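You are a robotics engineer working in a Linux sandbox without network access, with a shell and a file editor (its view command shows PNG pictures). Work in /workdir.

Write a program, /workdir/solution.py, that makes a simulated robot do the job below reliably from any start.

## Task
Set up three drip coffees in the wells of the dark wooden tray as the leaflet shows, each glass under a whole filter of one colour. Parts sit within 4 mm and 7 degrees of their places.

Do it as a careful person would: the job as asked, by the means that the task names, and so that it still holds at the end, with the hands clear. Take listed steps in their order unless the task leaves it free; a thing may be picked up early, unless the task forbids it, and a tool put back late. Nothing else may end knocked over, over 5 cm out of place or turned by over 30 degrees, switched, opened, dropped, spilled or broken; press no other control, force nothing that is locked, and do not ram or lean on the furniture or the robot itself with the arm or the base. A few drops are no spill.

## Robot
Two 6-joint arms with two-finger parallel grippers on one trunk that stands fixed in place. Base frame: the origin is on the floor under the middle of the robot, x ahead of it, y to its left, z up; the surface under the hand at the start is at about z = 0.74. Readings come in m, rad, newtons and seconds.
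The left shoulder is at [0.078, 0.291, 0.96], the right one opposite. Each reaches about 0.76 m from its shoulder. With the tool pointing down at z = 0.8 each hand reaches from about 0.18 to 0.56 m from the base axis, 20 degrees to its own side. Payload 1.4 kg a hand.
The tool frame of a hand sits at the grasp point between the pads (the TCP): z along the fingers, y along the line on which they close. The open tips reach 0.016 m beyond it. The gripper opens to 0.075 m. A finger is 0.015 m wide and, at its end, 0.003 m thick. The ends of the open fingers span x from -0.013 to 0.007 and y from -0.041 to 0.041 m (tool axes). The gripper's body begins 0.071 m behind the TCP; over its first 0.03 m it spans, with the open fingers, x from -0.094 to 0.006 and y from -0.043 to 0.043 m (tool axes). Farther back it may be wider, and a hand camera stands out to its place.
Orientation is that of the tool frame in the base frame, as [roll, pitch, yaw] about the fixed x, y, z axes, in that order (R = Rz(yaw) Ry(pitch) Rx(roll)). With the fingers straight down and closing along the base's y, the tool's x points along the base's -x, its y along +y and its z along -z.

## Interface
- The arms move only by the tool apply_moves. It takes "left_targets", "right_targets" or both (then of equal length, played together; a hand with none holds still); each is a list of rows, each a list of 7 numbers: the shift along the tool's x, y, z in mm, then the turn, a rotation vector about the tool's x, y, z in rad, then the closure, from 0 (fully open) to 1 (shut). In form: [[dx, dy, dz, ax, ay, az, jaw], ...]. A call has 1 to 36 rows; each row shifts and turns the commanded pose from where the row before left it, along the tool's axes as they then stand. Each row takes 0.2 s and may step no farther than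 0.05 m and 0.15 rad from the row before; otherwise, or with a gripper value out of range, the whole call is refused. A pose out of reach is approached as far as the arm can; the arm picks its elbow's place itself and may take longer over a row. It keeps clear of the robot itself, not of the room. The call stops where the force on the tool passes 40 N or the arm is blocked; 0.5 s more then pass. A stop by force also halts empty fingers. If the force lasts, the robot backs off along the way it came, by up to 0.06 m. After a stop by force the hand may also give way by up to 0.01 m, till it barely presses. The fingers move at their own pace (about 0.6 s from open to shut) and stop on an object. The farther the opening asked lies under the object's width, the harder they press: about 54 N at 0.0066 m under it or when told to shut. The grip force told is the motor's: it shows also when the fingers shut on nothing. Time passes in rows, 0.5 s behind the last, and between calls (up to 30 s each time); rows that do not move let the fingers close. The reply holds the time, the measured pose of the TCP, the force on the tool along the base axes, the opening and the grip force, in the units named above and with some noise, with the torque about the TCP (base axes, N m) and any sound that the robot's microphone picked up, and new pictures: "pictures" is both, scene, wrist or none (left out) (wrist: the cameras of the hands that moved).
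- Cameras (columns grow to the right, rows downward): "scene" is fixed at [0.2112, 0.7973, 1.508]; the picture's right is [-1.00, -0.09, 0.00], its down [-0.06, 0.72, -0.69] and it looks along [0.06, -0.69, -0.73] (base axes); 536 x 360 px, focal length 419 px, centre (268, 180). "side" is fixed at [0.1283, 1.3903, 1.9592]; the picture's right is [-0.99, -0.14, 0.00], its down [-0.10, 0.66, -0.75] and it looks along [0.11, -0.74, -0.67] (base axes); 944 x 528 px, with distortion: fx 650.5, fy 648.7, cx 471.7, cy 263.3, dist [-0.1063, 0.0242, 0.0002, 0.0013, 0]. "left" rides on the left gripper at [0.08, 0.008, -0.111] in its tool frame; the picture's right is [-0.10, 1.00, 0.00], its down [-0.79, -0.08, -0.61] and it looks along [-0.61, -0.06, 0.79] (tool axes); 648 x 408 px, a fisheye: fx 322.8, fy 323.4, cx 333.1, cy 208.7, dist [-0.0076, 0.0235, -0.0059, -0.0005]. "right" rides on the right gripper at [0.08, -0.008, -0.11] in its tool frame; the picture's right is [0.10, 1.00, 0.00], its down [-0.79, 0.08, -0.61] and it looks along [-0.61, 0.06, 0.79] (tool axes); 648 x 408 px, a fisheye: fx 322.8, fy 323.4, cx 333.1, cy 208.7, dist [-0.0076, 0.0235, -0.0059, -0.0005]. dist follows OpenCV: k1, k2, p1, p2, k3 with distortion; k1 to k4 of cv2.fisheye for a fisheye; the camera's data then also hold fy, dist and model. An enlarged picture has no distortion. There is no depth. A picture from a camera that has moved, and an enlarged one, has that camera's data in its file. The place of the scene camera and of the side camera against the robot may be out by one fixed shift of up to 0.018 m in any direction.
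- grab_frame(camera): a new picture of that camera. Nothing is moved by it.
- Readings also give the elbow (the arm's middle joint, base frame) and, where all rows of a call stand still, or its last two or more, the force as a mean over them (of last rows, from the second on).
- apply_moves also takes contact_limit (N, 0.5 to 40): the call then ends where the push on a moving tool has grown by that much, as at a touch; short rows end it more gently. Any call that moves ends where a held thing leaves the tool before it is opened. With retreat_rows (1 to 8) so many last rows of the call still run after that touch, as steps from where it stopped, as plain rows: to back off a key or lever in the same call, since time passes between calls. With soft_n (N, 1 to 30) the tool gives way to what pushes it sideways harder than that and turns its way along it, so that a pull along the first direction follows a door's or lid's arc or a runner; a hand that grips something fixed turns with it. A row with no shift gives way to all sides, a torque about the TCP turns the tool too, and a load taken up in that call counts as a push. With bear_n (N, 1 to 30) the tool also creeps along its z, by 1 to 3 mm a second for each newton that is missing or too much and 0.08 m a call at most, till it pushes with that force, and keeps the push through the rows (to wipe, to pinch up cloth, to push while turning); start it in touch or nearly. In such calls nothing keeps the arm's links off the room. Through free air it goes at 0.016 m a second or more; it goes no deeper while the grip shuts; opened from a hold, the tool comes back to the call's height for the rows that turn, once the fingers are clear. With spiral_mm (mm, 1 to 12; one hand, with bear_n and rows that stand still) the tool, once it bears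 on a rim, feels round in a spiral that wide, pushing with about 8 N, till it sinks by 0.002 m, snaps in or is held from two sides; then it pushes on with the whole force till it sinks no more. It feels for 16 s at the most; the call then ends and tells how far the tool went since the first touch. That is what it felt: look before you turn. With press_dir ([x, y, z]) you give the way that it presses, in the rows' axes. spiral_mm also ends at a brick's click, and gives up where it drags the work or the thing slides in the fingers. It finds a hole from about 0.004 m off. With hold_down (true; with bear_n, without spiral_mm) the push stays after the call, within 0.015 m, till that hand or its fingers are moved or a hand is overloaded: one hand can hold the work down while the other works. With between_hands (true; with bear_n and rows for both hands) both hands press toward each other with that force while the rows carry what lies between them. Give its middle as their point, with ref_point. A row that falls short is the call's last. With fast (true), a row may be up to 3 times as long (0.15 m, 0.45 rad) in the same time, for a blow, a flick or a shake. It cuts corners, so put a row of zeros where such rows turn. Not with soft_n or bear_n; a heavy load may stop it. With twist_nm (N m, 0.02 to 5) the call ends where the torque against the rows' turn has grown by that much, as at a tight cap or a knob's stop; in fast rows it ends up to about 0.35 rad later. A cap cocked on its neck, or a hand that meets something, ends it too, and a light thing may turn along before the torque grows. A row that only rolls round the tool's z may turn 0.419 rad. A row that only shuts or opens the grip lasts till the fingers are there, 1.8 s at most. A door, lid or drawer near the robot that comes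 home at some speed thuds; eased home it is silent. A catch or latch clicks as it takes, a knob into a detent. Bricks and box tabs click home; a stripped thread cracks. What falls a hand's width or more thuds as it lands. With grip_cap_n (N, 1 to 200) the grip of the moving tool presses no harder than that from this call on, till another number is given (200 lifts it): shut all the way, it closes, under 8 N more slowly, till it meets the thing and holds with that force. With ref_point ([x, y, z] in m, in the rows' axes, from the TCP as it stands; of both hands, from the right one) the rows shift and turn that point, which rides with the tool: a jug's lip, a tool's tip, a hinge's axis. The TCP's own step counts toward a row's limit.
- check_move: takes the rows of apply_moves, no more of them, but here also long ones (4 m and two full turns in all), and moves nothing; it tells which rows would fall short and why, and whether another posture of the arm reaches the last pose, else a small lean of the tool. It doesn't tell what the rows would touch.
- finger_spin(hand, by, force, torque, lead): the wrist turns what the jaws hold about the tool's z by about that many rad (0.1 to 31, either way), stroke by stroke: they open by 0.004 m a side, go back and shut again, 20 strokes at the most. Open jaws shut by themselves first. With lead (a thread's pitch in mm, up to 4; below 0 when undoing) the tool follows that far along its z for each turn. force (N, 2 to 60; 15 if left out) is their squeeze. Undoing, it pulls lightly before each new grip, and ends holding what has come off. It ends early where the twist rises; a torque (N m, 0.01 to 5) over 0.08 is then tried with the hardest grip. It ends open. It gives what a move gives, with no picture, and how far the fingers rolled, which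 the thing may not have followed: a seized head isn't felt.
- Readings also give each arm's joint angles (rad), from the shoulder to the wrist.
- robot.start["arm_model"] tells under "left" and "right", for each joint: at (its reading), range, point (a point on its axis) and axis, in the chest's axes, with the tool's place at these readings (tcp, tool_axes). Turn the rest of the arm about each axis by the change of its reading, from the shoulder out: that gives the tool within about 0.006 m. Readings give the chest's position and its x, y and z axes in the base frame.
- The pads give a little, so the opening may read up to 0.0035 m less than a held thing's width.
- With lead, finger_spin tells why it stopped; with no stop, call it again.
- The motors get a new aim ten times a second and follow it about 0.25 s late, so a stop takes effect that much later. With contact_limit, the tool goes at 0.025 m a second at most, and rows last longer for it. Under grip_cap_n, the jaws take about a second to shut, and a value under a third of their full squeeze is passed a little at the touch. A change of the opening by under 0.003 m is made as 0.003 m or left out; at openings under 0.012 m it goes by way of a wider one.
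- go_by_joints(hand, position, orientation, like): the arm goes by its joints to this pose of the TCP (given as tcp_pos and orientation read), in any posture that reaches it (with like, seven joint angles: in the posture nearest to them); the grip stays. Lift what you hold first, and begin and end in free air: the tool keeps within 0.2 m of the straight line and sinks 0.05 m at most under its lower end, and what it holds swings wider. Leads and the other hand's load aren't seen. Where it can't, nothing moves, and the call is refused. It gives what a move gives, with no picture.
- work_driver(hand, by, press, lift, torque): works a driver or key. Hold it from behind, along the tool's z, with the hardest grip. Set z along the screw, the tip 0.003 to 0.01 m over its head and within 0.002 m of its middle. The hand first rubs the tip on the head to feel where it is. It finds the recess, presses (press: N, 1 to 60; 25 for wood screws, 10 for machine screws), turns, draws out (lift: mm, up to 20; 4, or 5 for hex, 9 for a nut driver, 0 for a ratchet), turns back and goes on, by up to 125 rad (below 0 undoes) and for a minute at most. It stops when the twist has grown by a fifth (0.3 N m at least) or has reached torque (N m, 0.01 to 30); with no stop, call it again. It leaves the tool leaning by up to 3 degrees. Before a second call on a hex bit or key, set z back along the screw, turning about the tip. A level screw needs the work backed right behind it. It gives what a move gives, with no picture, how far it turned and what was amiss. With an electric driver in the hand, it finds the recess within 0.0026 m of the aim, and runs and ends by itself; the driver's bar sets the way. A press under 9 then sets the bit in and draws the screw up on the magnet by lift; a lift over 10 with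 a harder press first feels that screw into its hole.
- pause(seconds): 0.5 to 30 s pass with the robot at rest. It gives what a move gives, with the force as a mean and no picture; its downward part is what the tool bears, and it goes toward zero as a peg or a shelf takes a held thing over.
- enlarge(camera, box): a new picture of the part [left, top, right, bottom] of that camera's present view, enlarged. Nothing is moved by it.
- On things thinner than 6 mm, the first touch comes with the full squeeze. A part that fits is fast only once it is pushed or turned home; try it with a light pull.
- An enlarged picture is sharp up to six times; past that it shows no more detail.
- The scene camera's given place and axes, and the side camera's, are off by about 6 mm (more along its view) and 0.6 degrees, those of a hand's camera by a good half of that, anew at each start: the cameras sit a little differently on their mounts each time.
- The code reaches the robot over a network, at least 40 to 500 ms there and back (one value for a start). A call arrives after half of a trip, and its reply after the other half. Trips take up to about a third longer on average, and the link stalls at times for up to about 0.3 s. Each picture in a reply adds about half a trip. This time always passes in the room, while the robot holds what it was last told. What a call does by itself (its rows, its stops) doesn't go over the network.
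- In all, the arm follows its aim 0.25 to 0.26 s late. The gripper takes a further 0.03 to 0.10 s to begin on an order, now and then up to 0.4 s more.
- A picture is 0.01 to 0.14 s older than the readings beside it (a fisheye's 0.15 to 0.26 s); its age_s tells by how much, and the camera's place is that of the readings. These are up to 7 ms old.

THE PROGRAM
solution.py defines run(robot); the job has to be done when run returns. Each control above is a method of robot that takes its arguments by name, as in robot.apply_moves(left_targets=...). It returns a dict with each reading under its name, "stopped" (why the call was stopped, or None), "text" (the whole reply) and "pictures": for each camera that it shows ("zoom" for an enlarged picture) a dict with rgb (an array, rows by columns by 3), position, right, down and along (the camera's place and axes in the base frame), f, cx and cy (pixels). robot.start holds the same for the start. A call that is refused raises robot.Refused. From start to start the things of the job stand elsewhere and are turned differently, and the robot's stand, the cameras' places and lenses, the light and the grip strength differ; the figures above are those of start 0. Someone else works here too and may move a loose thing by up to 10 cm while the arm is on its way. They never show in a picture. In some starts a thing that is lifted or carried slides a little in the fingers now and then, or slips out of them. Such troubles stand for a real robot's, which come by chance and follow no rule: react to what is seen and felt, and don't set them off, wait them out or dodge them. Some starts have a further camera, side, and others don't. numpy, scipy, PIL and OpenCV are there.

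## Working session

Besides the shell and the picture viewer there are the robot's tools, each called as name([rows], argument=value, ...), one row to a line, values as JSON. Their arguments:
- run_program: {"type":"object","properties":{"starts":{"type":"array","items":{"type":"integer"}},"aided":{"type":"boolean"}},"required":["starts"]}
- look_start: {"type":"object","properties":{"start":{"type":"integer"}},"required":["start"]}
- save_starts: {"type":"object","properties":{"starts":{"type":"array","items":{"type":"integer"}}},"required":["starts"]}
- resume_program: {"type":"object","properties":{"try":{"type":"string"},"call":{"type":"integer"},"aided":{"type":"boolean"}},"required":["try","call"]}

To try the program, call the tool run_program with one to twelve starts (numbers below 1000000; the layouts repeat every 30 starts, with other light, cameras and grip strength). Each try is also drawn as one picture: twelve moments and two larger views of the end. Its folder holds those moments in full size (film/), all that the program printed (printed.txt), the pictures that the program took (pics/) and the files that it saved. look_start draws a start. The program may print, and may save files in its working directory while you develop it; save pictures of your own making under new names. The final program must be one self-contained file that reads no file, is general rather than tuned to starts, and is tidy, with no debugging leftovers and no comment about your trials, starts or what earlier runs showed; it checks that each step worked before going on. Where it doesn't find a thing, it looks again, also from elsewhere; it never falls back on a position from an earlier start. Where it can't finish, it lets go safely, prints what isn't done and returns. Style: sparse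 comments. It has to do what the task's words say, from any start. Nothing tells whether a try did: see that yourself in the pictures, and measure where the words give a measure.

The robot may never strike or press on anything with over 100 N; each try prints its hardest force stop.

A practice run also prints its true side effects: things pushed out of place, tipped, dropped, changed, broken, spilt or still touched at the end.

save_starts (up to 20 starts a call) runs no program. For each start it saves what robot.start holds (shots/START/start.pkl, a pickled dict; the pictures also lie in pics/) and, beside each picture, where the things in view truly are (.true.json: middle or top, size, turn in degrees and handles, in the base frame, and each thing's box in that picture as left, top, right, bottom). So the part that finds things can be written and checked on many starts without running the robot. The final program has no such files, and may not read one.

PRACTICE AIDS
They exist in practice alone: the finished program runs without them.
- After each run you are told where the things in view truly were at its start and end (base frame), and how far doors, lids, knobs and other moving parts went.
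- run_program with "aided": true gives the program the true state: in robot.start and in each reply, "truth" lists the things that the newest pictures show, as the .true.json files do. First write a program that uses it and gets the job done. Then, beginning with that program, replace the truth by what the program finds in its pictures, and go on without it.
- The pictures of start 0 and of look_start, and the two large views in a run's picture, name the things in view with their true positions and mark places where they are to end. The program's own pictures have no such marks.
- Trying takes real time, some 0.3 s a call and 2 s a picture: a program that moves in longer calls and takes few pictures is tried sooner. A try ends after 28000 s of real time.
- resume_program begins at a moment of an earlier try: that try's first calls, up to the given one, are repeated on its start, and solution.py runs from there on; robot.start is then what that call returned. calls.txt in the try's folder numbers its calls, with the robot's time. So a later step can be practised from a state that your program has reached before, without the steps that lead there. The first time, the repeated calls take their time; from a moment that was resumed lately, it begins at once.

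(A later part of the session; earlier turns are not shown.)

```bash
cd /workdir; cat src/a_head.py src/c_vision.py
```

```text
"""Sets up three drip coffees: glasses into the tray's wells, then plates, chambers, presses and lids."""
from contextlib import suppress
from dataclasses import dataclass, replace
from functools import cached_property
from itertools import islice, permutations

import cv2
import numpy as np
from scipy.linalg import block_diag
from scipy.ndimage import maximum_filter
from scipy.spatial import ConvexHull
from scipy.spatial.transform import Rotation

MM = 0.001
UP = np.array([0.0, 0.0, 1.0])
TABLE = 0.74
KINDS = ("glass", "plate", "chamber", "press", "lid")
COLOURS = ("red", "gold", "blue")  # as in the leaflet, from the robot's left to its right


def unit(v):
    v = np.asarray(v, float)
    return v / np.maximum(np.linalg.norm(v, axis=-1, keepdims=True), 1e-12)


def rot(v):
    return Rotation.from_rotvec(v).as_matrix()


def rotvec(R):
    return Rotation.from_matrix(R).as_rotvec()


def spread(*sigmas):
    return np.diag(np.square(np.hstack(sigmas)))


def spread_about(pivot, shift, turn):
    """The spread of a pose that shifts, and turns about a point so far from its origin."""
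    lever = np.eye(6)
    lever[:3, 3:] = np.cross(np.eye(3), pivot)
    return lever @ spread(shift * np.ones(3), turn * np.ones(3)) @ lever.T


def flat(v):
    return np.linalg.norm(np.asarray(v)[..., :2], axis=-1)


def outside(*beyond):
    """The distance from a body, given how far a point lies beyond each of its faces."""
    return np.linalg.norm(np.maximum(beyond, 0), axis=0) + np.minimum(np.max(beyond, axis=0), 0)


def lean(axis):
    return np.arctan2(flat(axis), axis[2])


def levelled(axis):
    """The least turn that stands this axis upright."""
    return rot(unit(np.cross(axis, UP)) * lean(axis))


def azimuth(v):
    return np.arctan2(v[..., 1], v[..., 0])


def tool_rot(heading, tilt):
    """Fingers down and leaning toward the heading; they close along a level line."""
    c, s, ct, st = np.broadcast_arrays(np.cos(heading), np.sin(heading), np.cos(tilt), np.sin(tilt))
    rows = [[-ct * c, -s, st * c], [-ct * s, c, st * s], [-st, 0 * s, -ct]]
    return np.stack([np.stack(row, -1) for row in rows], -2)


@dataclass
class Pose:
    p: np.ndarray
    R: np.ndarray

    def __matmul__(self, other):
        return Pose(self.p + self.R @ other.p, self.R @ other.R)

    def __sub__(self, other):
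        return np.r_[self.p - other.p, rotvec(self.R @ other.R.T)]

    def inv(self):
        return Pose(-self.R.T @ self.p, self.R.T)

    def moved(self, step):
        return Pose(self.p + step[:3], rot(step[3:]) @ self.R)

    def raised(self, height):
        return Pose(self.p + UP * height, self.R)

    def out(self, points):
        return self.p + points @ self.R.T

    def into(self, points):
        return (points - self.p) @ self.R


def upright(p, yaw=0.0):
    return Pose(np.array(p, float), rot(UP * yaw))


# ---------------------------------------------------------------- pictures

TONES = np.array([[0.2, 0.2, 0.2], [1.2, -1.2, 0.0], [0.0, -1.0, 1.0]], np.float32)


def sample(image, uv):
    uv = uv.astype(np.float32)
    return cv2.remap(image, uv[..., 0], uv[..., 1], cv2.INTER_LINEAR, borderMode=cv2.BORDER_REPLICATE)


def grain(tones, light, faint):
    """The direction of the edges at each pixel, as the cosine and sine of twice their normal's angle."""
    gx, gy = (cv2.Scharr(tones, -1, *d) / (32 * light[..., None]) for d in ((1, 0), (0, 1)))
    turn = np.dstack([(gx * gx - gy * gy).sum(2), 2 * (gx * gy).sum(2)])
    return (turn / ((gx * gx + gy * gy).sum(2, keepdims=True) + faint ** 2)).astype(np.float32)


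def camera_of(picture):
    u, _, v = np.linalg.svd(np.array([picture["right"], picture["down"], picture["along"]]).T)
    return Pose(np.array(picture["position"], float), u @ v)


@dataclass
class Fit:
    """A pose that matches the picture; `grasp` @ (true - pose) is noise of unit size."""
    pose: Pose
    grasp: np.ndarray
    quality: float
    share: float

    @property
    def merit(self):
        return self.quality * self.share


class View:
    """An undistorted picture, its camera, and what stands in the way as (shape, pose)."""

    def __init__(self, picture, camera, blockers=()):
        self.camera, self.blockers = camera, list(blockers)
        self.f, self.centre = picture["f"], np.array([picture["cx"], picture["cy"]]) - 0.5
        self.rgb = cv2.GaussianBlur(picture["rgb"].astype(np.float32), (0, 0), 0.8)
        self.size = np.array(self.rgb.shape[1::-1])
        self.tones = self.rgb @ TONES.T
        self.light = cv2.GaussianBlur(self.rgb.mean(2), (0, 0), 2) + 20

    def pixels(self, points):
        q = self.camera.into(points)
        return self.centre + self.f * q[..., :2] / np.maximum(q[..., 2:], 1e-3)

    def framed(self, points, margin=5):
        uv = self.pixels(points)
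        return (uv > margin).all(-1) & (uv < self.size - 1 - margin).all(-1)

    def shows(self, points):
        shown = self.framed(points)
        for shape, pose in self.blockers:
            if shown.any():
                shown[shown] = ~shape.hides(pose.into(points[shown]), pose.into(self.camera.p))
        return shown

    def outline(self, shape, pose):
        """The edge points in view, their normals, how they move with the pose, and their share of all."""
        local, along = shape.edges(pose.into(self.camera.p))
        points = pose.out(local)
        shown = self.shows(points)
        points, along = points[shown], along[shown] @ pose.R.T
        uv = self.pixels(points)
        normal = unit(self.pixels(points + along * 1e-4) - uv)[:, ::-1] * [1, -1]
        q = self.camera.into(points)
        shift = (np.c_[normal, -(normal * q[:, :2]).sum(1) / q[:, 2]] * self.f / q[:, 2:]) @ self.camera.R.T
        return uv, normal, np.c_[shift, np.cross(points - pose.p, shift)], shown.mean()

    def steps(self, uv, normal, reach):
        """Place and strength of the colour steps along each normal, on a half-pixel grid."""
        s = np.arange(-reach - 1, reach + 1.25, 0.5)
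        at = uv[:, None] + s[:, None] * normal[:, None]
        side = normal[:, None, ::-1] * [1.5, -1.5]
        tones = sum(sample(self.tones, at + k * side) for k in (-1, 0, 1)) / 3
        slope = np.linalg.norm(tones[:, 2:] - tones[:, :-2], axis=2)
        a, b, c = slope[:, :-2], slope[:, 1:-1], slope[:, 2:]
        peak = (b >= a) & (b > c)
        contrast = (b / sample(self.light, at[:, 2:-2])) ** 2
        place = s[2:-2] + peak * 0.25 * (a - c) / np.minimum(a - 2 * b + c, -1e-6)
        return place, peak * contrast / (contrast + 0.035 ** 2)

    def nearest_steps(self, uv, normal, sigma):
        place, strength = self.steps(uv, normal, np.ceil(2.5 * sigma))
        weight = strength * np.exp(-0.5 * (place / sigma) ** 2)
        best = np.arange(len(uv)), weight.argmax(1)
        return place[best], weight[best]

    def search(self, uv, normal, motion, prior, off):
        """The change of pose, within the prior, that lays most of the outline on colour steps."""
        rng = np.random.default_rng(len(uv))
        reach = int(np.clip(3 * np.sqrt(((motion @ prior) * motion).sum(1).max()), 6, 45))
        strength = self.steps(uv, normal, reach)[1].astype(np.float32)
        stiff = np.linalg.inv(prior)
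        tries = np.vstack([np.zeros(6), rng.normal(size=(2000, 6)) @ np.linalg.cholesky(prior).T * 1.3 - off])
        for sigma in np.geomspace(max(reach / 6, 1.5), 0.7, 6):
            near = np.minimum(cv2.GaussianBlur(strength, (0, 1), 2 * sigma) * 5 * sigma, 1.0)
            near = np.pad(near - 0.6 * cv2.blur(near, (int(16 * sigma) | 1, 1)), ((0, 0), (1, 1)))
            cell = np.clip(2 * (tries @ motion.T + reach) + 1.5, 0, near.shape[1] - 1).astype(int)
            strain = (((tries + off) @ stiff) * (tries + off)).sum(1)
            best = tries[np.argsort(0.004 * strain - near[np.arange(len(uv)), cell].mean(1))[:24]]
            scatter = np.linalg.cholesky(np.linalg.inv(motion.T @ motion * 4 / (len(uv) * sigma ** 2) + 4 * stiff))
            tries = np.vstack([best, np.repeat(best, 40, 0) + rng.normal(size=(960, 6)) @ scatter.T])
        return best[0]

    def fit(self, shape, guess, prior):
        pose = guess
        for sigma in (None, None, 1.2, 1.0, 1.0):
            uv, normal, motion, share = self.outline(shape, pose)
            if len(uv) < 20:
                return None
            if sigma is None:
                pose = pose.moved(self.search(uv, normal, motion, prior, pose - guess))
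                continue
            gap, weight = self.nearest_steps(uv, normal, sigma)
            info, stiff = motion.T @ (motion * weight[:, None]), np.linalg.inv(prior)
            loose = 0.05 * stiff
            pose = pose.moved(np.linalg.solve(info + loose, motion.T @ (weight * gap) - loose @ (pose - guess)))
        values, vectors = np.linalg.eigh(info)
        return Fit(pose, (vectors * np.sqrt(np.maximum(values, 0))).T, weight.mean() / shape.plain, share)

    def paint(self, points):
        points = points[self.shows(points)]
        return sample(self.rgb, self.pixels(points)[None])[0] if len(points) > 5 else np.zeros((0, 3))

    @cached_property
    def wood(self):
        """The colour of the table top, which all other colours are measured against."""
        rgb = self.paint(np.mgrid[0.2:0.7:0.013, -0.55:0.55:0.013, TABLE:1].reshape(3, -1).T)
        rgb = rgb[:max(len(rgb) * 2 // 3, 20)]  # the far part may be behind the leaflet
        return np.median(rgb[rgb.sum(1) >= np.median(rgb.sum(1))], 0) if len(rgb) > 10 else None

    def shades(self, points):
        """Lightness, greenness and blueness at the points in view."""
        rgb = self.paint(points)
        red, green, blue = np.log((rgb + 12) / (self.wood + 12)).T
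        return rgb.sum(1) / self.wood.sum(), green - red, blue - red

    @cached_property
    def lone_edges(self):
        """The grain of the picture, less that of stripes like the table's."""
        field = grain(self.tones, self.light, 0.012)
        return cv2.GaussianBlur(field, (0, 0), 1.3) - cv2.GaussianBlur(field, (0, 0), 8)

    def lying_match(self, pose, shifts=np.mgrid[-1:2, -1:2, :1].reshape(3, -1).T * MM):
        """How well a glass on its side matches the picture, for each of these shifts of its pose."""
        eye, arc = pose.into(self.camera.p), ring(0.025, 0, 20)[0]
        arc = arc[arc @ unit(eye * [1, 1, 0]) > 0.01]
        bands = [self.pixels(pose.out(arc + UP * z) + shifts[:, None]) for z in (0.0055, 0.0145, 0.026)]
        foot, milk, wall = (np.log(sample(self.rgb, band)[..., 2] + 12) for band in bands)
        match = np.clip((milk - np.maximum(foot, wall)) / 0.15, -0.5, 1).mean(1)
        likely = match > 0.3
        if likely.any():
            points, along = (v[::3] for v in LYING.edges(eye))
            u, v = unit(self.pixels(pose.out(points + along * 1e-4)) - self.pixels(pose.out(points))).T
            edges = sample(self.lone_edges, self.pixels(pose.out(points) + shifts[likely, None]))
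            match[likely] *= (edges * np.c_[v * v - u * u, -2 * u * v]).sum(2).mean(1)
        return match * likely

    def lying_glasses(self, cell=0.05):
        """Poses at which a glass lying on the table would match the picture; the clearest first."""
        shifts = np.mgrid[-0.5:0.5:26j, -0.5:0.5:26j, 0:1].reshape(3, -1).T * cell
        spots = np.mgrid[0.2:0.8:cell, -0.65:0.66:cell, TABLE + 0.029:1].reshape(3, -1).T
        found = []
        for spot in spots[self.shows(spots) & (np.linalg.norm(spots - self.camera.p, axis=1) < 0.42)]:
            for R in rot(ring(1.0, 0.0, 48)[1] * LYING_LEAN):
                match = self.lying_match(Pose(spot - R @ LYING.middle, R), shifts)
                found.append((match.max(), Pose(spot - R @ LYING.middle + shifts[match.argmax()], R)))
        return [pose for _, pose in sorted(found, key=lambda entry: -entry[0])]

    def circles(self, level, cell=2 * MM):
        """Level circles as (centre, radius), as they would lie at this height; the clearest first."""
        x, y = np.meshgrid(np.arange(0.08, 0.92, cell), np.arange(-0.72, 0.72, cell), indexing="ij")
        ground = np.dstack([x, y, level + 0 * x])
        seen = self.framed(ground) & (np.linalg.norm(ground - self.camera.p, axis=2) < self.f / 500)
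        if seen.sum() < 1000:
            return []
        left, top, width, height = cv2.boundingRect(seen.astype(np.uint8))
        ground, seen = ground[top:top + height, left:left + width], seen[top:top + height, left:left + width]
        uv = self.pixels(ground)
        fields = cv2.split(grain(sample(self.tones, uv), sample(self.light, uv), 0.025) * seen[..., None])
        radii, scores = np.geomspace(0.021, 0.05, 22), []
        for radius in radii / cell:
            v, u = np.mgrid[-27:28, -27:28]
            band = np.exp(-0.5 * ((np.hypot(u, v) - radius) / 0.6) ** 2)
            turn = band / band.sum() * np.exp(2j * np.arctan2(v, u))
            scores.append(sum(cv2.filter2D(f, -1, k, borderType=cv2.BORDER_CONSTANT)
                              for f, k in zip(fields, (turn.real, turn.imag))))
        scores = np.array(scores)
        peaks = np.argwhere((scores > 0.2) & (scores == maximum_filter(scores, (5, 7, 7))))
        peaks = sorted(map(tuple, peaks), key=lambda peak: -scores[peak])[:24]
        return [(ground[i, j], radii[k]) for k, i, j in peaks]


PATCHES = {  # rings in mm on a part's body, and on what is dark in it
    "glass": ([(8, 20.5), (16, 20.5)], []),
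    "plate": ([(36, 8.3), (27, 8), (15, 2)], []),
    "chamber": ([(27.9, 15), (27.9, 30), (27.9, 45), (28, 56.3)], [(8, 56), (16, 56)]),
    "press": ([(12, 2), (19, 2)], []),
    "lid": ([(17, 10), (25, 8.8)], [(3, 28), (7.5, 22)])}
UNCLEAR = "unclear"


def colour_of(view, kind, pose):
    """The colour of a part of this kind at this pose, or None if the picture there is unlike it."""
    def shades(rings):
        points = np.vstack([ring(r * MM, z * MM, 32)[0] for r, z in rings])
        return view.shades(pose.out(points[~behind_turned(SHAPES[kind].body, points, pose.into(view.camera.p))]))

    if view.wood is None:
        return UNCLEAR
    body, core = PATCHES[kind]
    (light, green, blue), inner = shades(body), shades(core or body)[0]
    if min(len(light), len(inner)) < 6:
        return UNCLEAR
    if kind == "glass":
        return "clear" if np.median(light) > 0.98 and np.median(blue) > 0.03 else None
    if (np.median(light) < 0.2 or kind == "chamber" and np.median(inner) > 0.27
            or kind == "lid" and np.percentile(inner, 20) > 0.7 * np.median(light)):
        return None
    return "blue" if np.mean(blue > 0.35) > 0.3 else "red" if np.mean(green < 0.2 * blue - 0.17) > 0.35 else "gold"


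def on_wood(view, kind, pose):
    """Whether the table shows round a part; it does not round a picture on the leaflet."""
    x, y, radius, _ = post(kind, pose)
    points = np.vstack([ring(radius + gap, pose.p[2], 32)[0] for gap in (0.012, 0.024)]) + [x, y, 0]
    light, green, blue = view.shades(points[~SHAPES[kind].hides(pose.into(points), pose.into(view.camera.p))])
    return np.sum((light > 0.5) & (np.abs(green) < 0.15) & (np.abs(blue) < 0.22)) >= 0.3 * len(light)
```

```bash
cd /workdir; cat src/d_arm.py
```

```text
# ---------------------------------------------------------------- arms

class Belief:
    """One Kalman state for the errors of both arms and the places of all things."""

    def __init__(self):
        self.x, self.P = np.zeros(0), np.zeros((0, 0))

    def add(self, sigmas):
        index = len(self.x) + np.arange(len(sigmas))
        self.x, self.P = np.r_[self.x, np.zeros(len(sigmas))], block_diag(self.P, spread(sigmas))
        return index

    def forget(self, index, mean, sigmas, keep=0.0):
        self.x[index] = keep * self.x[index] + (1 - keep) * np.asarray(mean)
        self.P[index] *= keep
        self.P[:, index] *= keep
        self.P[index, index] += (1 - keep ** 2) * np.square(sigmas)

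    def slope(self, function, index, x):
        value, H = function(x), np.zeros((6, len(x)))
        for i in index:
            H[:, i] = (function(x + 1e-6 * (np.arange(len(x)) == i)) - value) / 1e-6
        return value, H

    def update(self, misfit, index, weights, noise, limit=np.inf):
        """Drives weights @ misfit(x) toward zero, unless that is too unlikely."""
        x = self.x
        for _ in range(2):
            value, H = self.slope(misfit, index, x)
            value, H = weights @ (value + H @ (self.x - x)), weights @ H
            S = H @ self.P @ H.T + noise
            gain = np.linalg.solve(S, H @ self.P).T
            x = self.x - gain @ value
        if value @ np.linalg.solve(S, value) > limit:
            return False
        P = self.P - gain @ S @ gain.T
        self.x, self.P = x, (P + P.T) / 2
        return True


class Chain:
    """An arm as six angles: swing, shoulder, elbow, wrist pitch, wrist yaw and roll."""

    def __init__(self, model, chest):
        points, axes = np.array(model["point"]) + chest, unit(model["axis"])
        tool = Pose(np.array(model["tcp"]) + chest, np.array(model["tool_axes"]).T)
        self.base = np.r_[points[0, :2], points[1, 2]]
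        plane = np.array([np.cross(axes[1], UP), UP])
        wrist = points[6] + axes[6] * ((points[5] - points[6]) @ axes[6])
        self.offset = plane[0] @ (points[1] - self.base)
        self.links = np.linalg.norm(np.diff([points[1], points[3], points[4], wrist], axis=0) @ plane.T, axis=1)
        self.wrist = tool.into(wrist)
        sign = np.sign([axes[0, 2], 1, 1, 1, axes[5] @ np.cross(tool.R[:, 2], axes[1]), axes[6] @ tool.R[:, 2]])
        room = (np.array(model["range"]) - np.array(model["at"])[:, None])[[0, 1, 3, 4, 5, 6]]
        self.low, self.high = np.sort(self.angles(tool)[:, None] + room * sign[:, None]).T

    def solve(self, p, R):
        """The angles for many poses at once, and the reach left over."""
        w = p + R @ self.wrist - self.base
        swing = np.arctan2(w[..., 1], w[..., 0])
        out = np.stack([np.cos(swing), np.sin(swing), 0 * swing], -1)
        across, y, z = np.cross(UP, out), R[..., 1], R[..., 2]
        pitch = np.arctan2((z * out).sum(-1), z[..., 2]) % (2 * np.pi)
        yaw = np.arcsin(np.clip((z * across).sum(-1), -1, 1))
        side = unit(np.cross(across, z))
        roll = np.arctan2(-(y * side).sum(-1), (y * np.cross(z, side)).sum(-1))
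        a, b, c = self.links
        r, h = (w * out).sum(-1) - self.offset - c * np.sin(pitch), w[..., 2] - c * np.cos(pitch)
        elbow = np.arccos(np.clip((r * r + h * h - a * a - b * b) / (2 * a * b), -1, 1))
        shoulder = np.arctan2(r, h) - np.arctan2(b * np.sin(elbow), a + b * np.cos(elbow))
        return np.stack([swing, shoulder, elbow, pitch - shoulder - elbow, yaw, roll], -1), a + b - np.hypot(r, h)

    def angles(self, pose):
        return self.solve(pose.p, pose.R)[0]

    def pose(self, angles):
        swing, pitch, links = angles[..., :1], np.cumsum(angles[..., 1:4], -1), self.links[:, None]
        out = np.concatenate([np.cos(swing), np.sin(swing), 0 * swing], -1)
        wrist = self.base + out * (self.offset + np.sin(pitch) @ links) + UP * (np.cos(pitch) @ links)
        R = Rotation.from_euler("ZYX", np.concatenate([swing, pitch[..., 2:], -angles[..., 4:5]], -1)).as_matrix()
        R = R @ rot(angles[..., 5:] * UP)
        return Pose(wrist - R @ self.wrist, R)

    def swing(self, p):
        return azimuth(p - self.base)

    def outward(self, p):
        return unit((p - self.base) * [1, 1, 0])


class Trouble(Exception):
    pass


@dataclass
class Shot:
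    arm: object
    picture: dict
    angles: np.ndarray
    opening: float


class Arm:
    """Moves in true poses: the belief holds how far the joints, the tool and the base are from their readings."""
    STEADY = np.repeat([0.04, 0.003, 0.02, 0.004], [6, 3, 3, 3])
    PASSING = np.repeat([0.0012, 0.005], 3)
    FRICTION = np.radians([0.3, 0.8, 0.5, 0.55, 0.55, 0.45])
    PLAY = np.radians([0.3, 1.1, 0.3, 0.5, 0.5, 0.5])  # what a joint needs extra to turn back
    WIDEST = 0.075

    def __init__(self, robot, name, belief):
        self.robot, self.name, self.belief = robot, name, belief
        self.side = 1 if name == "left" else -1
        self.chain = Chain(robot.start["arm_model"][name], np.array(robot.start["chest position"]))
        self.index = belief.add(np.r_[self.STEADY, self.PASSING])
        self.jaw, self.load, self.grip = 0.0, None, None
        self.way, self.adrift, self.parked = np.ones(6), True, False
        self.take(robot.start)
        self.aim, self.seen_at = self.chain.pose(self.angles), self.angles
        self.lens = robot.start["pictures"][name]
        self.mount = self.aim.inv() @ camera_of(self.lens)
        # taken together, the errors leave the fingertips within millimetres of their reading
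        middle = np.array([0.42, 0.1 * self.side, 0.82])
        read = Pose(middle, tool_rot(self.chain.swing(middle), 0.3))
        belief.update(lambda x: self.tool_at(self.chain.angles(read), x) - read, self.index[:15], np.eye(3, 6),
                      spread([0.003] * 3))

    def take(self, reply):
        R = Rotation.from_euler("xyz", reply[self.name + "_orientation"]).as_matrix()
        self.angles = self.chain.angles(Pose(np.array(reply[self.name + "_tcp_pos"]), R))
        self.opening, self.joints = reply[self.name + "_opening"], list(reply[self.name + "_joint angles"])
        self.short = f"{self.name} hand out of reach" in reply.get("text", "")
        self.adrift |= self.short

    def call(self, control, **arguments):
        try:
            return getattr(self.robot, control)(**arguments)
        except self.robot.Refused as refusal:
            raise Trouble(f"{control} was refused: {refusal}") from refusal

    def tool_at(self, angles, x):
        e = x[self.index]
        tool = self.chain.pose(angles + e[:6]) @ Pose(e[6:9], rot(e[9:12]))
        return tool.moved(e[15:] + np.r_[e[12:15], 0, 0, 0])

    def solve(self, p, R):
        e = self.belief.x[self.index]
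        R = rot(-e[18:]) @ R @ rot(-e[9:12])
        angles, spare = self.chain.solve(p - e[12:15] - e[15:18] - R @ e[6:9], R)
        return angles - e[:6], spare

    def angles_for(self, tool):
        return self.solve(tool.p, tool.R)[0]

    @property
    def tool(self):
        return self.tool_at(self.angles, self.belief.x)

    @property
    def empty(self):
        return self.opening < 0.002

    def arrive(self, angles):
        keep = np.exp(-0.01 - np.linalg.norm(angles - self.seen_at))
        self.belief.forget(self.index[15:], 0, self.PASSING, keep)
        self.seen_at = angles

    def send(self, aims, step):
        """Runs through these commanded angles; tells why the arm stopped early, if it did."""
        rows, aim = [], self.aim
        low, high = self.chain.low + 0.01, self.chain.high - 0.01
        for goal in (self.chain.pose(np.clip(angles, low, high)) for angles in aims):
            change = goal - aim
            count = int(max(np.linalg.norm(change[:3]) / step, np.linalg.norm(change[3:]) / 0.13)) + 1
            for left in range(count, 0, -1):
                shift, turn = (goal - aim).reshape(2, 3) @ aim.R / left
                shift, turn = np.round(shift / MM, 1), np.round(turn, 3)  # as finely as the robot takes them
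                aim = aim @ Pose(shift * MM, rot(turn))
                rows.append(([*map(float, np.r_[shift, turn]), self.jaw], aim))
        for first in range(0, len(rows), 36):
            targets, reached = zip(*rows[first:first + 36])
            reply = self.call("apply_moves", **{self.name + "_targets": list(targets)})
            self.take(reply)
            self.aim, self.parked = reached[-1], False
            measured = self.chain.pose(self.angles)
            astray = np.linalg.norm((self.aim - measured) * np.repeat([1, 0.1], 3)) > 0.025
            if reply["stopped"] or self.short and astray:
                self.aim, self.adrift = measured, True
                raise Trouble(f"the {self.name} arm stopped: {reply['stopped'] or 'it cannot go there'}")

    def follow(self, tools, step=0.03):
        """Passes through these poses, each joint led by its friction."""
        path = np.array([self.angles] + [self.angles_for(tool) for tool in tools])
        turns = np.diff(path, axis=0)
        for turn in turns:
            self.way = np.where(np.abs(turn) > 0.0015, np.sign(turn), self.way)
        self.send(path[1:] + 0.6 * self.FRICTION * np.clip(turns / 0.004, -1, 1), step)

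    def straight(self, tool, step=0.015):
        start = self.tool
        change = tool - start
        count = int(max(np.linalg.norm(change[:3]) / (0.8 * step), np.linalg.norm(change[3:]) / 0.1)) + 1
        self.follow([start.moved(change * (k + 1) / count) for k in range(count)], step)

    def nudge(self, point, goal):
        """One step of feedback that brings a point of the tool, with the tool's axes, to a pose close by."""
        def at(angles):
            return self.tool_at(angles, self.belief.x) @ upright(point)

        now, weights = at(self.angles), 1 / np.array([0.0005, 0.0005, 0.001, 0.003, 0.003, 0.003])
        slope = np.array([(at(self.angles + step) - now) * weights for step in 1e-5 * np.eye(6)]) / 1e-5
        turn = np.linalg.solve(slope @ slope.T + np.eye(6) / 0.03 ** 2, slope @ (weights * (goal - now)))
        back = turn * self.way < -0.0015
        self.way = np.where(back, -self.way, self.way)
        lag = self.chain.angles(self.aim) - self.angles + back * self.way * self.PLAY
        self.send([self.angles + np.clip(lag, -0.06, 0.06) + 0.85 * turn], 0.005)

    def anchor(self):
        """Makes the commanded pose known again, in free air."""
        aim = self.chain.pose(self.angles)
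        with suppress(Trouble):
            self.take(self.call("go_by_joints", hand=self.name, position=aim.p.tolist(), like=self.joints,
                                orientation=Rotation.from_matrix(aim.R).as_euler("xyz").tolist()))
            self.aim, self.adrift = aim, False

    def open_to(self, width, **options):
        self.jaw = float(np.clip(1 - width / self.WIDEST, 0, 1))
        self.take(self.call("apply_moves", **{self.name + "_targets": [[0] * 6 + [self.jaw]] * 3}, **options))

    def shoot(self, around=None):
        """An undistorted picture of these points of the tool frame, or a wide one."""
        box = np.array([-210, -200, 210, 40])
        if around is not None:
            q = self.mount.into(around)
            uv = self.lens["f"] * unit(q[:, :2]) * np.arctan2(flat(q), q[:, 2])[:, None]
            box = np.clip(np.r_[uv.min(0), uv.max(0)], [-220, -200, -160, -160], [160, 60, 220, 110])
        box = np.maximum(box + [self.lens["cx"], self.lens["cy"]] * 2, 0)
        self.take(self.call("pause", seconds=0.5))
        reply = self.call("enlarge", camera=self.name, box=[int(edge) for edge in box])
        return Shot(self, reply["pictures"]["zoom"], self.angles, self.opening)

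    def calibrate(self):
        """Finds where the camera truly sits from the outline of the fingers."""
        shot = self.shoot(np.array([[7, -55, -10], [7, 55, -10], [7, 0, -50], [20, 0, 30]]) * MM)
        prior = spread_about(self.mount.p, 0.004, 0.005)
        fit = View(shot.picture, self.mount).fit(Fingers(shot.opening), upright([0, 0, 0]), prior)
        if fit is None or fit.quality < 0.7:
            return False
        self.mount = fit.pose.inv() @ self.mount
        return True
```

```bash
cd /workdir; cat src/e_world.py
```

```text
# ---------------------------------------------------------------- what is where

RAIL = 0.024
MARKS = {"glass": [(29.3, 77), (24.5, 20)], "plate": [(41, 8), (31, 15.4)], "chamber": [(26.5, 56), (29.5, 56)],
         "press": [(24.5, 3)], "lid": [(31, 7)], "tray": [(27.3, 18)]}  # the clearest circles, in mm
CLEAR = {"glass": 0.57, "plate": 0.6, "chamber": 0.68, "press": 0.61, "lid": 0.68, "tray": 0.6}  # least fit of a find


class Part:
    def __init__(self, belief, kind, colour):
        self.belief, self.kind, self.colour = belief, kind, colour
        self.index = belief.add(np.zeros(4))
        self.standing = False  # its place is known and no hand holds it
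        self.slot = None  # which coffee it has become part of
        self.merit, self.sightings = 0.0, 0  # how clearly and how often it has been seen there
        self.slant = np.eye(3)
        self.tries, self.last_seen = 0, None

    def __str__(self):
        return f"{self.colour} {self.kind}"

    def pose_in(self, x):
        return Pose(x[self.index[:3]], self.slant @ rot(UP * x[self.index[3]]))

    @property
    def pose(self):
        return self.pose_in(self.belief.x)

    @property
    def askew(self):
        return self.slant[2, 2] < 1

    @property
    def toppled(self):
        return self.kind == "glass" and self.slant[2, 2] < 0.5

    @property
    def shape(self):
        return LYING if self.toppled else SHAPES[self.kind]

    @property
    def sighted(self):
        return self.standing and self.merit > 0

    @property
    def sure(self):
        return self.sighted and self.sightings > 1 + self.askew

    def put(self, p, sigma, yaw=0.0):
        turns = self.kind == "tray"
        self.belief.forget(self.index, [*p, yaw * turns], [sigma, sigma, 0.0003, 0.2 * turns])
        self.standing, self.slant = True, np.eye(3)

    def lay(self, fit):
        """Notes a sighting that is not upright."""
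        self.belief.forget(self.index, [*fit.pose.p, 0], [0.005, 0.005, 0.005, 0])
        self.standing, self.slant = True, levelled(fit.pose.R[:, 2]).T
        self.merit, self.sightings = fit.merit, 1

    def loosen(self, sigma):
        self.belief.P[self.index[:2], self.index[:2]] += sigma ** 2


class World:
    def __init__(self, belief):
        self.belief = belief
        self.tray = Part(belief, "tray", "wooden")
        self.parts = [Part(belief, kind, "clear" if kind == "glass" else colour)
                      for kind in KINDS for colour in COLOURS]
        self.blank = belief.x.copy(), belief.P.copy()

    def standing(self):
        return [part for part in [self.tray] + self.parts if part.standing]

    def unsure(self):
        return [part for part in [self.tray] + self.parts if not part.sure]

    def start_over(self):
        self.belief.x, self.belief.P = map(np.copy, self.blank)
        for part in self.standing():
            part.standing = False

    def take_stock(self, shots):
        """Finds the things in the survey's pictures; the richest go first, as they pin down the arms' errors best."""
        def richness(shot):
            self.start_over()
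            return len(self.digest(shot, search=True)[1])

        shots = sorted(shots, key=richness, reverse=True)
        for first in (0, 2, 4, 1):
            self.start_over()
            for shot in shots[first:] + shots[:first]:
                self.digest(shot, search=True)
            if len(self.unsure()) < 5:
                return

    def aim_view(self, view, shot, subject=None, centre=None):
        """Sets the view's camera as now believed, and all that may hide the subject."""
        arm = shot.arm
        tool = arm.tool_at(shot.angles, self.belief.x)
        view.camera = tool @ arm.mount
        view.blockers = [(Fingers(shot.opening), tool), (Stand, upright([0, 0, 0]))]
        if arm.load not in (None, subject):
            view.blockers.append((arm.load.shape, tool @ arm.grip))
        if centre is not None:
            sight = unit(centre - view.camera.p)
            for part in self.standing():
                pose = part.pose
                miss = np.linalg.norm(np.cross(pose.p - view.camera.p, sight))
                if part is not subject and miss < part.shape.radius + subject.shape.radius + 0.06:
                    view.blockers.append((part.shape, pose))

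    def misfit(self, shot, part, seen):
        arm, index = shot.arm, np.r_[shot.arm.index, part.index]
        return (lambda x: arm.tool_at(shot.angles, x) @ arm.mount @ seen - part.pose_in(x)), index

    def track(self, view, shot, part, slack=(0.001, 0.02)):
        """Fits a part about where it is believed to be."""
        pose = part.pose
        self.aim_view(view, shot, part, pose.p)
        _, H = self.belief.slope(*self.misfit(shot, part, view.camera.inv() @ pose), self.belief.x)
        fit = view.fit(part.shape, pose, H @ self.belief.P @ H.T + spread(np.repeat(slack, 3)))
        least = 0.33 if part.kind == "lid" and part.slot is not None else 0.45  # a seated lid has faint edges
        return fit if fit and fit.share > part.shape.least and fit.quality > least else None

    def absorb(self, view, shot, part, fit, limit=30):
        sight = fit.pose.p - view.camera.p
        doubt = 0.002 + 0.25 * np.linalg.norm(sight) / (view.f * min(part.shape.radius, 0.25 * fit.share))
        floor = block_diag(np.outer(sight, sight) * doubt ** 2 + spread([0.0002] * 3),
                           spread([0.004 + doubt + 0.1 * part.askew] * 3))
        noise = 1.5 ** 2 * np.eye(6) + fit.grasp @ floor @ fit.grasp.T
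        if not self.belief.update(*self.misfit(shot, part, view.camera.inv() @ fit.pose), fit.grasp, noise, limit):
            return False
        if part.askew:
            part.slant = levelled(fit.pose.R[:, 2]).T
        part.merit, part.sightings = max(part.merit, fit.merit), part.sightings + 1
        return True

    def in_sight(self, view, shot, part):
        """What share of a part's outline the view should show."""
        pose = part.pose
        self.aim_view(view, shot)
        reach = np.linalg.norm(pose.p - view.camera.p)
        if view.f / reach < 600 or not view.framed(pose.p, -view.f * part.shape.radius / reach):
            return 0.0
        self.aim_view(view, shot, part, pose.p)
        return view.outline(part.shape, pose)[3]

    def looks_right(self, view, part, fit):
        """In a wide picture, a loose part has to match in colour too unless its outline leaves no doubt."""
        loose = part is not self.tray and part.slot is None
        if not loose or view.f > 600 or fit.share < 0.6 or part.sure and fit.quality > CLEAR[part.kind]:
            return True
        if part.toppled:
            return part.sure or view.lying_match(fit.pose).max() > 0.1
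        return part.askew or colour_of(view, part.kind, fit.pose) in (part.colour, UNCLEAR)

    def digest(self, shot, search=False, skip=None):
        """Takes in a picture; gives its view and the things that it confirms."""
        shot.arm.arrive(shot.angles)
        view = View(shot.picture, None)
        self.aim_view(view, shot)
        confirmed, doubted = [], []
        for part in sorted(self.standing(), key=lambda part: np.linalg.norm(part.pose.p - view.camera.p)):
            sunk = part.kind == "press" and part.slot is not None
            share = 0.0 if part is skip or sunk else self.in_sight(view, shot, part)
            if share > 1.2 * part.shape.least:
                fit = self.track(view, shot, part, (0.002, 0.05) if part.askew else (0.001, 0.02))
                if fit and self.looks_right(view, part, fit) and self.absorb(view, shot, part, fit):
                    confirmed.append(part)
                elif share > 0.7:
                    doubted.append(part)
        for part in doubted:
            part.merit = 0.0
        if search:
            self.search(view, shot, confirmed)
        self.aim_view(view, shot)
        return view, confirmed

    def guesses(self, view, shot):
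        """What each circle in the picture could be, as (kind, pose, prior)."""
        self.aim_view(view, shot)
        eye, level = view.camera.p, TABLE + 0.02
        arm = shot.arm
        _, H = self.belief.slope(lambda x: arm.tool_at(shot.angles, x) @ arm.mount - view.camera, arm.index,
                                 self.belief.x)
        turn = (H @ self.belief.P @ H.T)[3:, 3:]
        for centre, radius in view.circles(level):
            row = np.r_[UP, np.cross(centre - eye, UP)] @ H
            slack = 0.012 + 2.5 * np.sqrt(row @ self.belief.P @ row)
            for kind, marks in MARKS.items():
                for r, z in np.array(marks) * MM:
                    p = eye + (centre - eye) * r / radius - UP * z
                    if -slack < p[2] - TABLE < slack + RAIL * (kind != "tray") and lean(eye - p) < 1.2:
                        sight = (p - eye) * 0.03
                        prior = block_diag(np.outer(sight, sight) + spread([0.0015] * 3), turn + spread([0.02] * 3))
                        yield kind, upright(p), prior

    def search(self, view, shot, confirmed):
        """Looks all over a picture for the things that it has not confirmed."""
        found, wells = [], []
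        for kind, guess, prior in self.guesses(view, shot):
            if kind == "tray":
                wells.append((guess, prior))
            elif not self.covered(view, guess.p + SHAPES[kind].middle, confirmed):
                fit = colour_of(view, kind, guess) and view.fit(SHAPES[kind], guess, prior)
                colour = fit and fit.share > 0.6 and fit.quality > CLEAR[kind] and colour_of(view, kind, fit.pose)
                if colour and colour != UNCLEAR and (self.on_tray(fit.pose.p) or on_wood(view, kind, fit.pose)):
                    found.append((kind, colour, fit))
        if self.tray not in confirmed:
            found += [("tray", self.tray.colour, fit) for fit in self.trays(view, wells)]
        camera = view.camera
        for kind, colour, fit in sorted(found, key=lambda entry: (entry[0] != "plate", -entry[2].quality)):
            self.aim_view(view, shot)
            fit.pose = view.camera @ camera.inv() @ fit.pose
            if kind == "tray" or not self.covered(view, fit.pose.p + SHAPES[kind].middle, confirmed):
                part = self.identify(kind, colour, fit, confirmed)
                if part and self.settle(view, shot, part, fit):
                    confirmed.append(part)

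    def trays(self, view, wells):
        """Fits of the tray on pairs of circles. Its wells look alike, so it is tried one well along as well."""
        shape = self.tray.shape
        for (well, prior), (other, _) in permutations(wells, 2):
            step = other.p - well.p
            if abs(flat(step) / Tray.pitch - 1) < 0.12 and abs(step[1]) > abs(step[0]):
                fit = view.fit(shape, upright(well.p, azimuth(step) % np.pi), prior + spread([0] * 5, 0.03))
                if fit and fit.quality > 0.55:
                    along = [fit.pose @ upright([k * Tray.pitch, 0, 0]) for k in (-1, 1)]
                    fits = [fit] + [view.fit(shape, pose, spread([0.003] * 3, [0.02] * 3)) for pose in along]
                    fit = max(filter(None, fits), key=lambda fit: fit.share * (fit.quality - 0.5))
                    if fit.share > 0.55 and fit.quality > CLEAR["tray"]:
                        yield fit

    def search_toppled(self, view, shot, glass):
        """Looks all over a picture for a glass that lies on its side."""
        self.aim_view(view, shot)
        others = [other for other in self.parts if other.standing and other is not glass]
        guesses = view.lying_glasses() if view.wood is not None else []
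        free = (pose for pose in guesses if not self.covered(view, pose.out(LYING.middle), others, 0.04))
        best = 0.07
        for guess in islice(free, 20):
            self.aim_view(view, shot, glass, guess.p)
            fit = view.fit(LYING, guess, spread_about(guess.R @ LYING.middle, 0.003, np.array([0.02, 0.02, 0.07])))
            if fit and fit.share > 0.6 and fit.quality > 0.45 and on_wood(view, "glass", fit.pose):
                score = fit.quality * view.lying_match(fit.pose).max()
                if score > best:
                    best = score
                    glass.lay(fit)

    @staticmethod
    def covered(view, point, parts, within=0.022):
        return any(part.kind != "tray" and np.linalg.norm(np.cross(
            part.pose.out(part.shape.middle) - view.camera.p, unit(point - view.camera.p))) < within for part in parts)

    def identify(self, kind, colour, fit, confirmed):
        """Which thing a new sighting is: one that stood about there, or one that is not where it was."""
        alike = [part for part in [self.tray] + self.parts if (part.kind, part.colour) == (kind, colour)
                 and part.slot is None and part not in confirmed]
        alike.sort(key=lambda part: flat(part.pose.p - fit.pose.p))
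        near = [part for part in alike if part.standing and flat(part.pose.p - fit.pose.p) < 0.04]
        lost = [part for part in alike if not part.sighted]
        weak = [part for part in alike if part.merit + 0.1 < fit.merit]
        return next(iter(near + lost + weak), None)

    def on_tray(self, p):
        return self.tray.standing and (np.abs(self.tray.pose.into(p)[:2]) < Tray.half).all()

    def settle(self, view, shot, part, fit):
        """Stands a part where it was seen, on what bears it there, unless something clearer stands there."""
        rivals = [other for other in self.parts if other.standing and part not in (other, self.tray)
                  and flat(other.pose.p - fit.pose.p) < max(other.shape.radius, part.shape.radius)]
        for other in rivals:
            favour = 0.2 * ((part.kind == "plate") - (other.kind == "plate"))
            if other.slot is not None or other.merit > fit.merit + favour:
                return False
        before = self.belief.x.copy(), self.belief.P.copy(), dict(vars(part))
        levels = [RAIL, 0.0] if part.kind == "plate" else [0.0]
        if part is not self.tray and self.on_tray(fit.pose.p):
            in_well = abs((self.tray.pose.into(fit.pose.p)[0] / Tray.pitch + 0.5) % 1 - 0.5) * Tray.pitch < 0.006
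            levels = [Tray.floor, Tray.height] if in_well else [Tray.height]
        for level in levels:
            part.put([*fit.pose.p[:2], TABLE + level], 0.1, azimuth(fit.pose.R[:, 0]))
            part.merit, part.sightings = 0.0, 0
            if self.absorb(view, shot, part, fit, 20):
                for other in rivals:
                    other.standing = False
                return True
        self.belief.x, self.belief.P = before[:2]
        vars(part).update(before[2])
        return False
```

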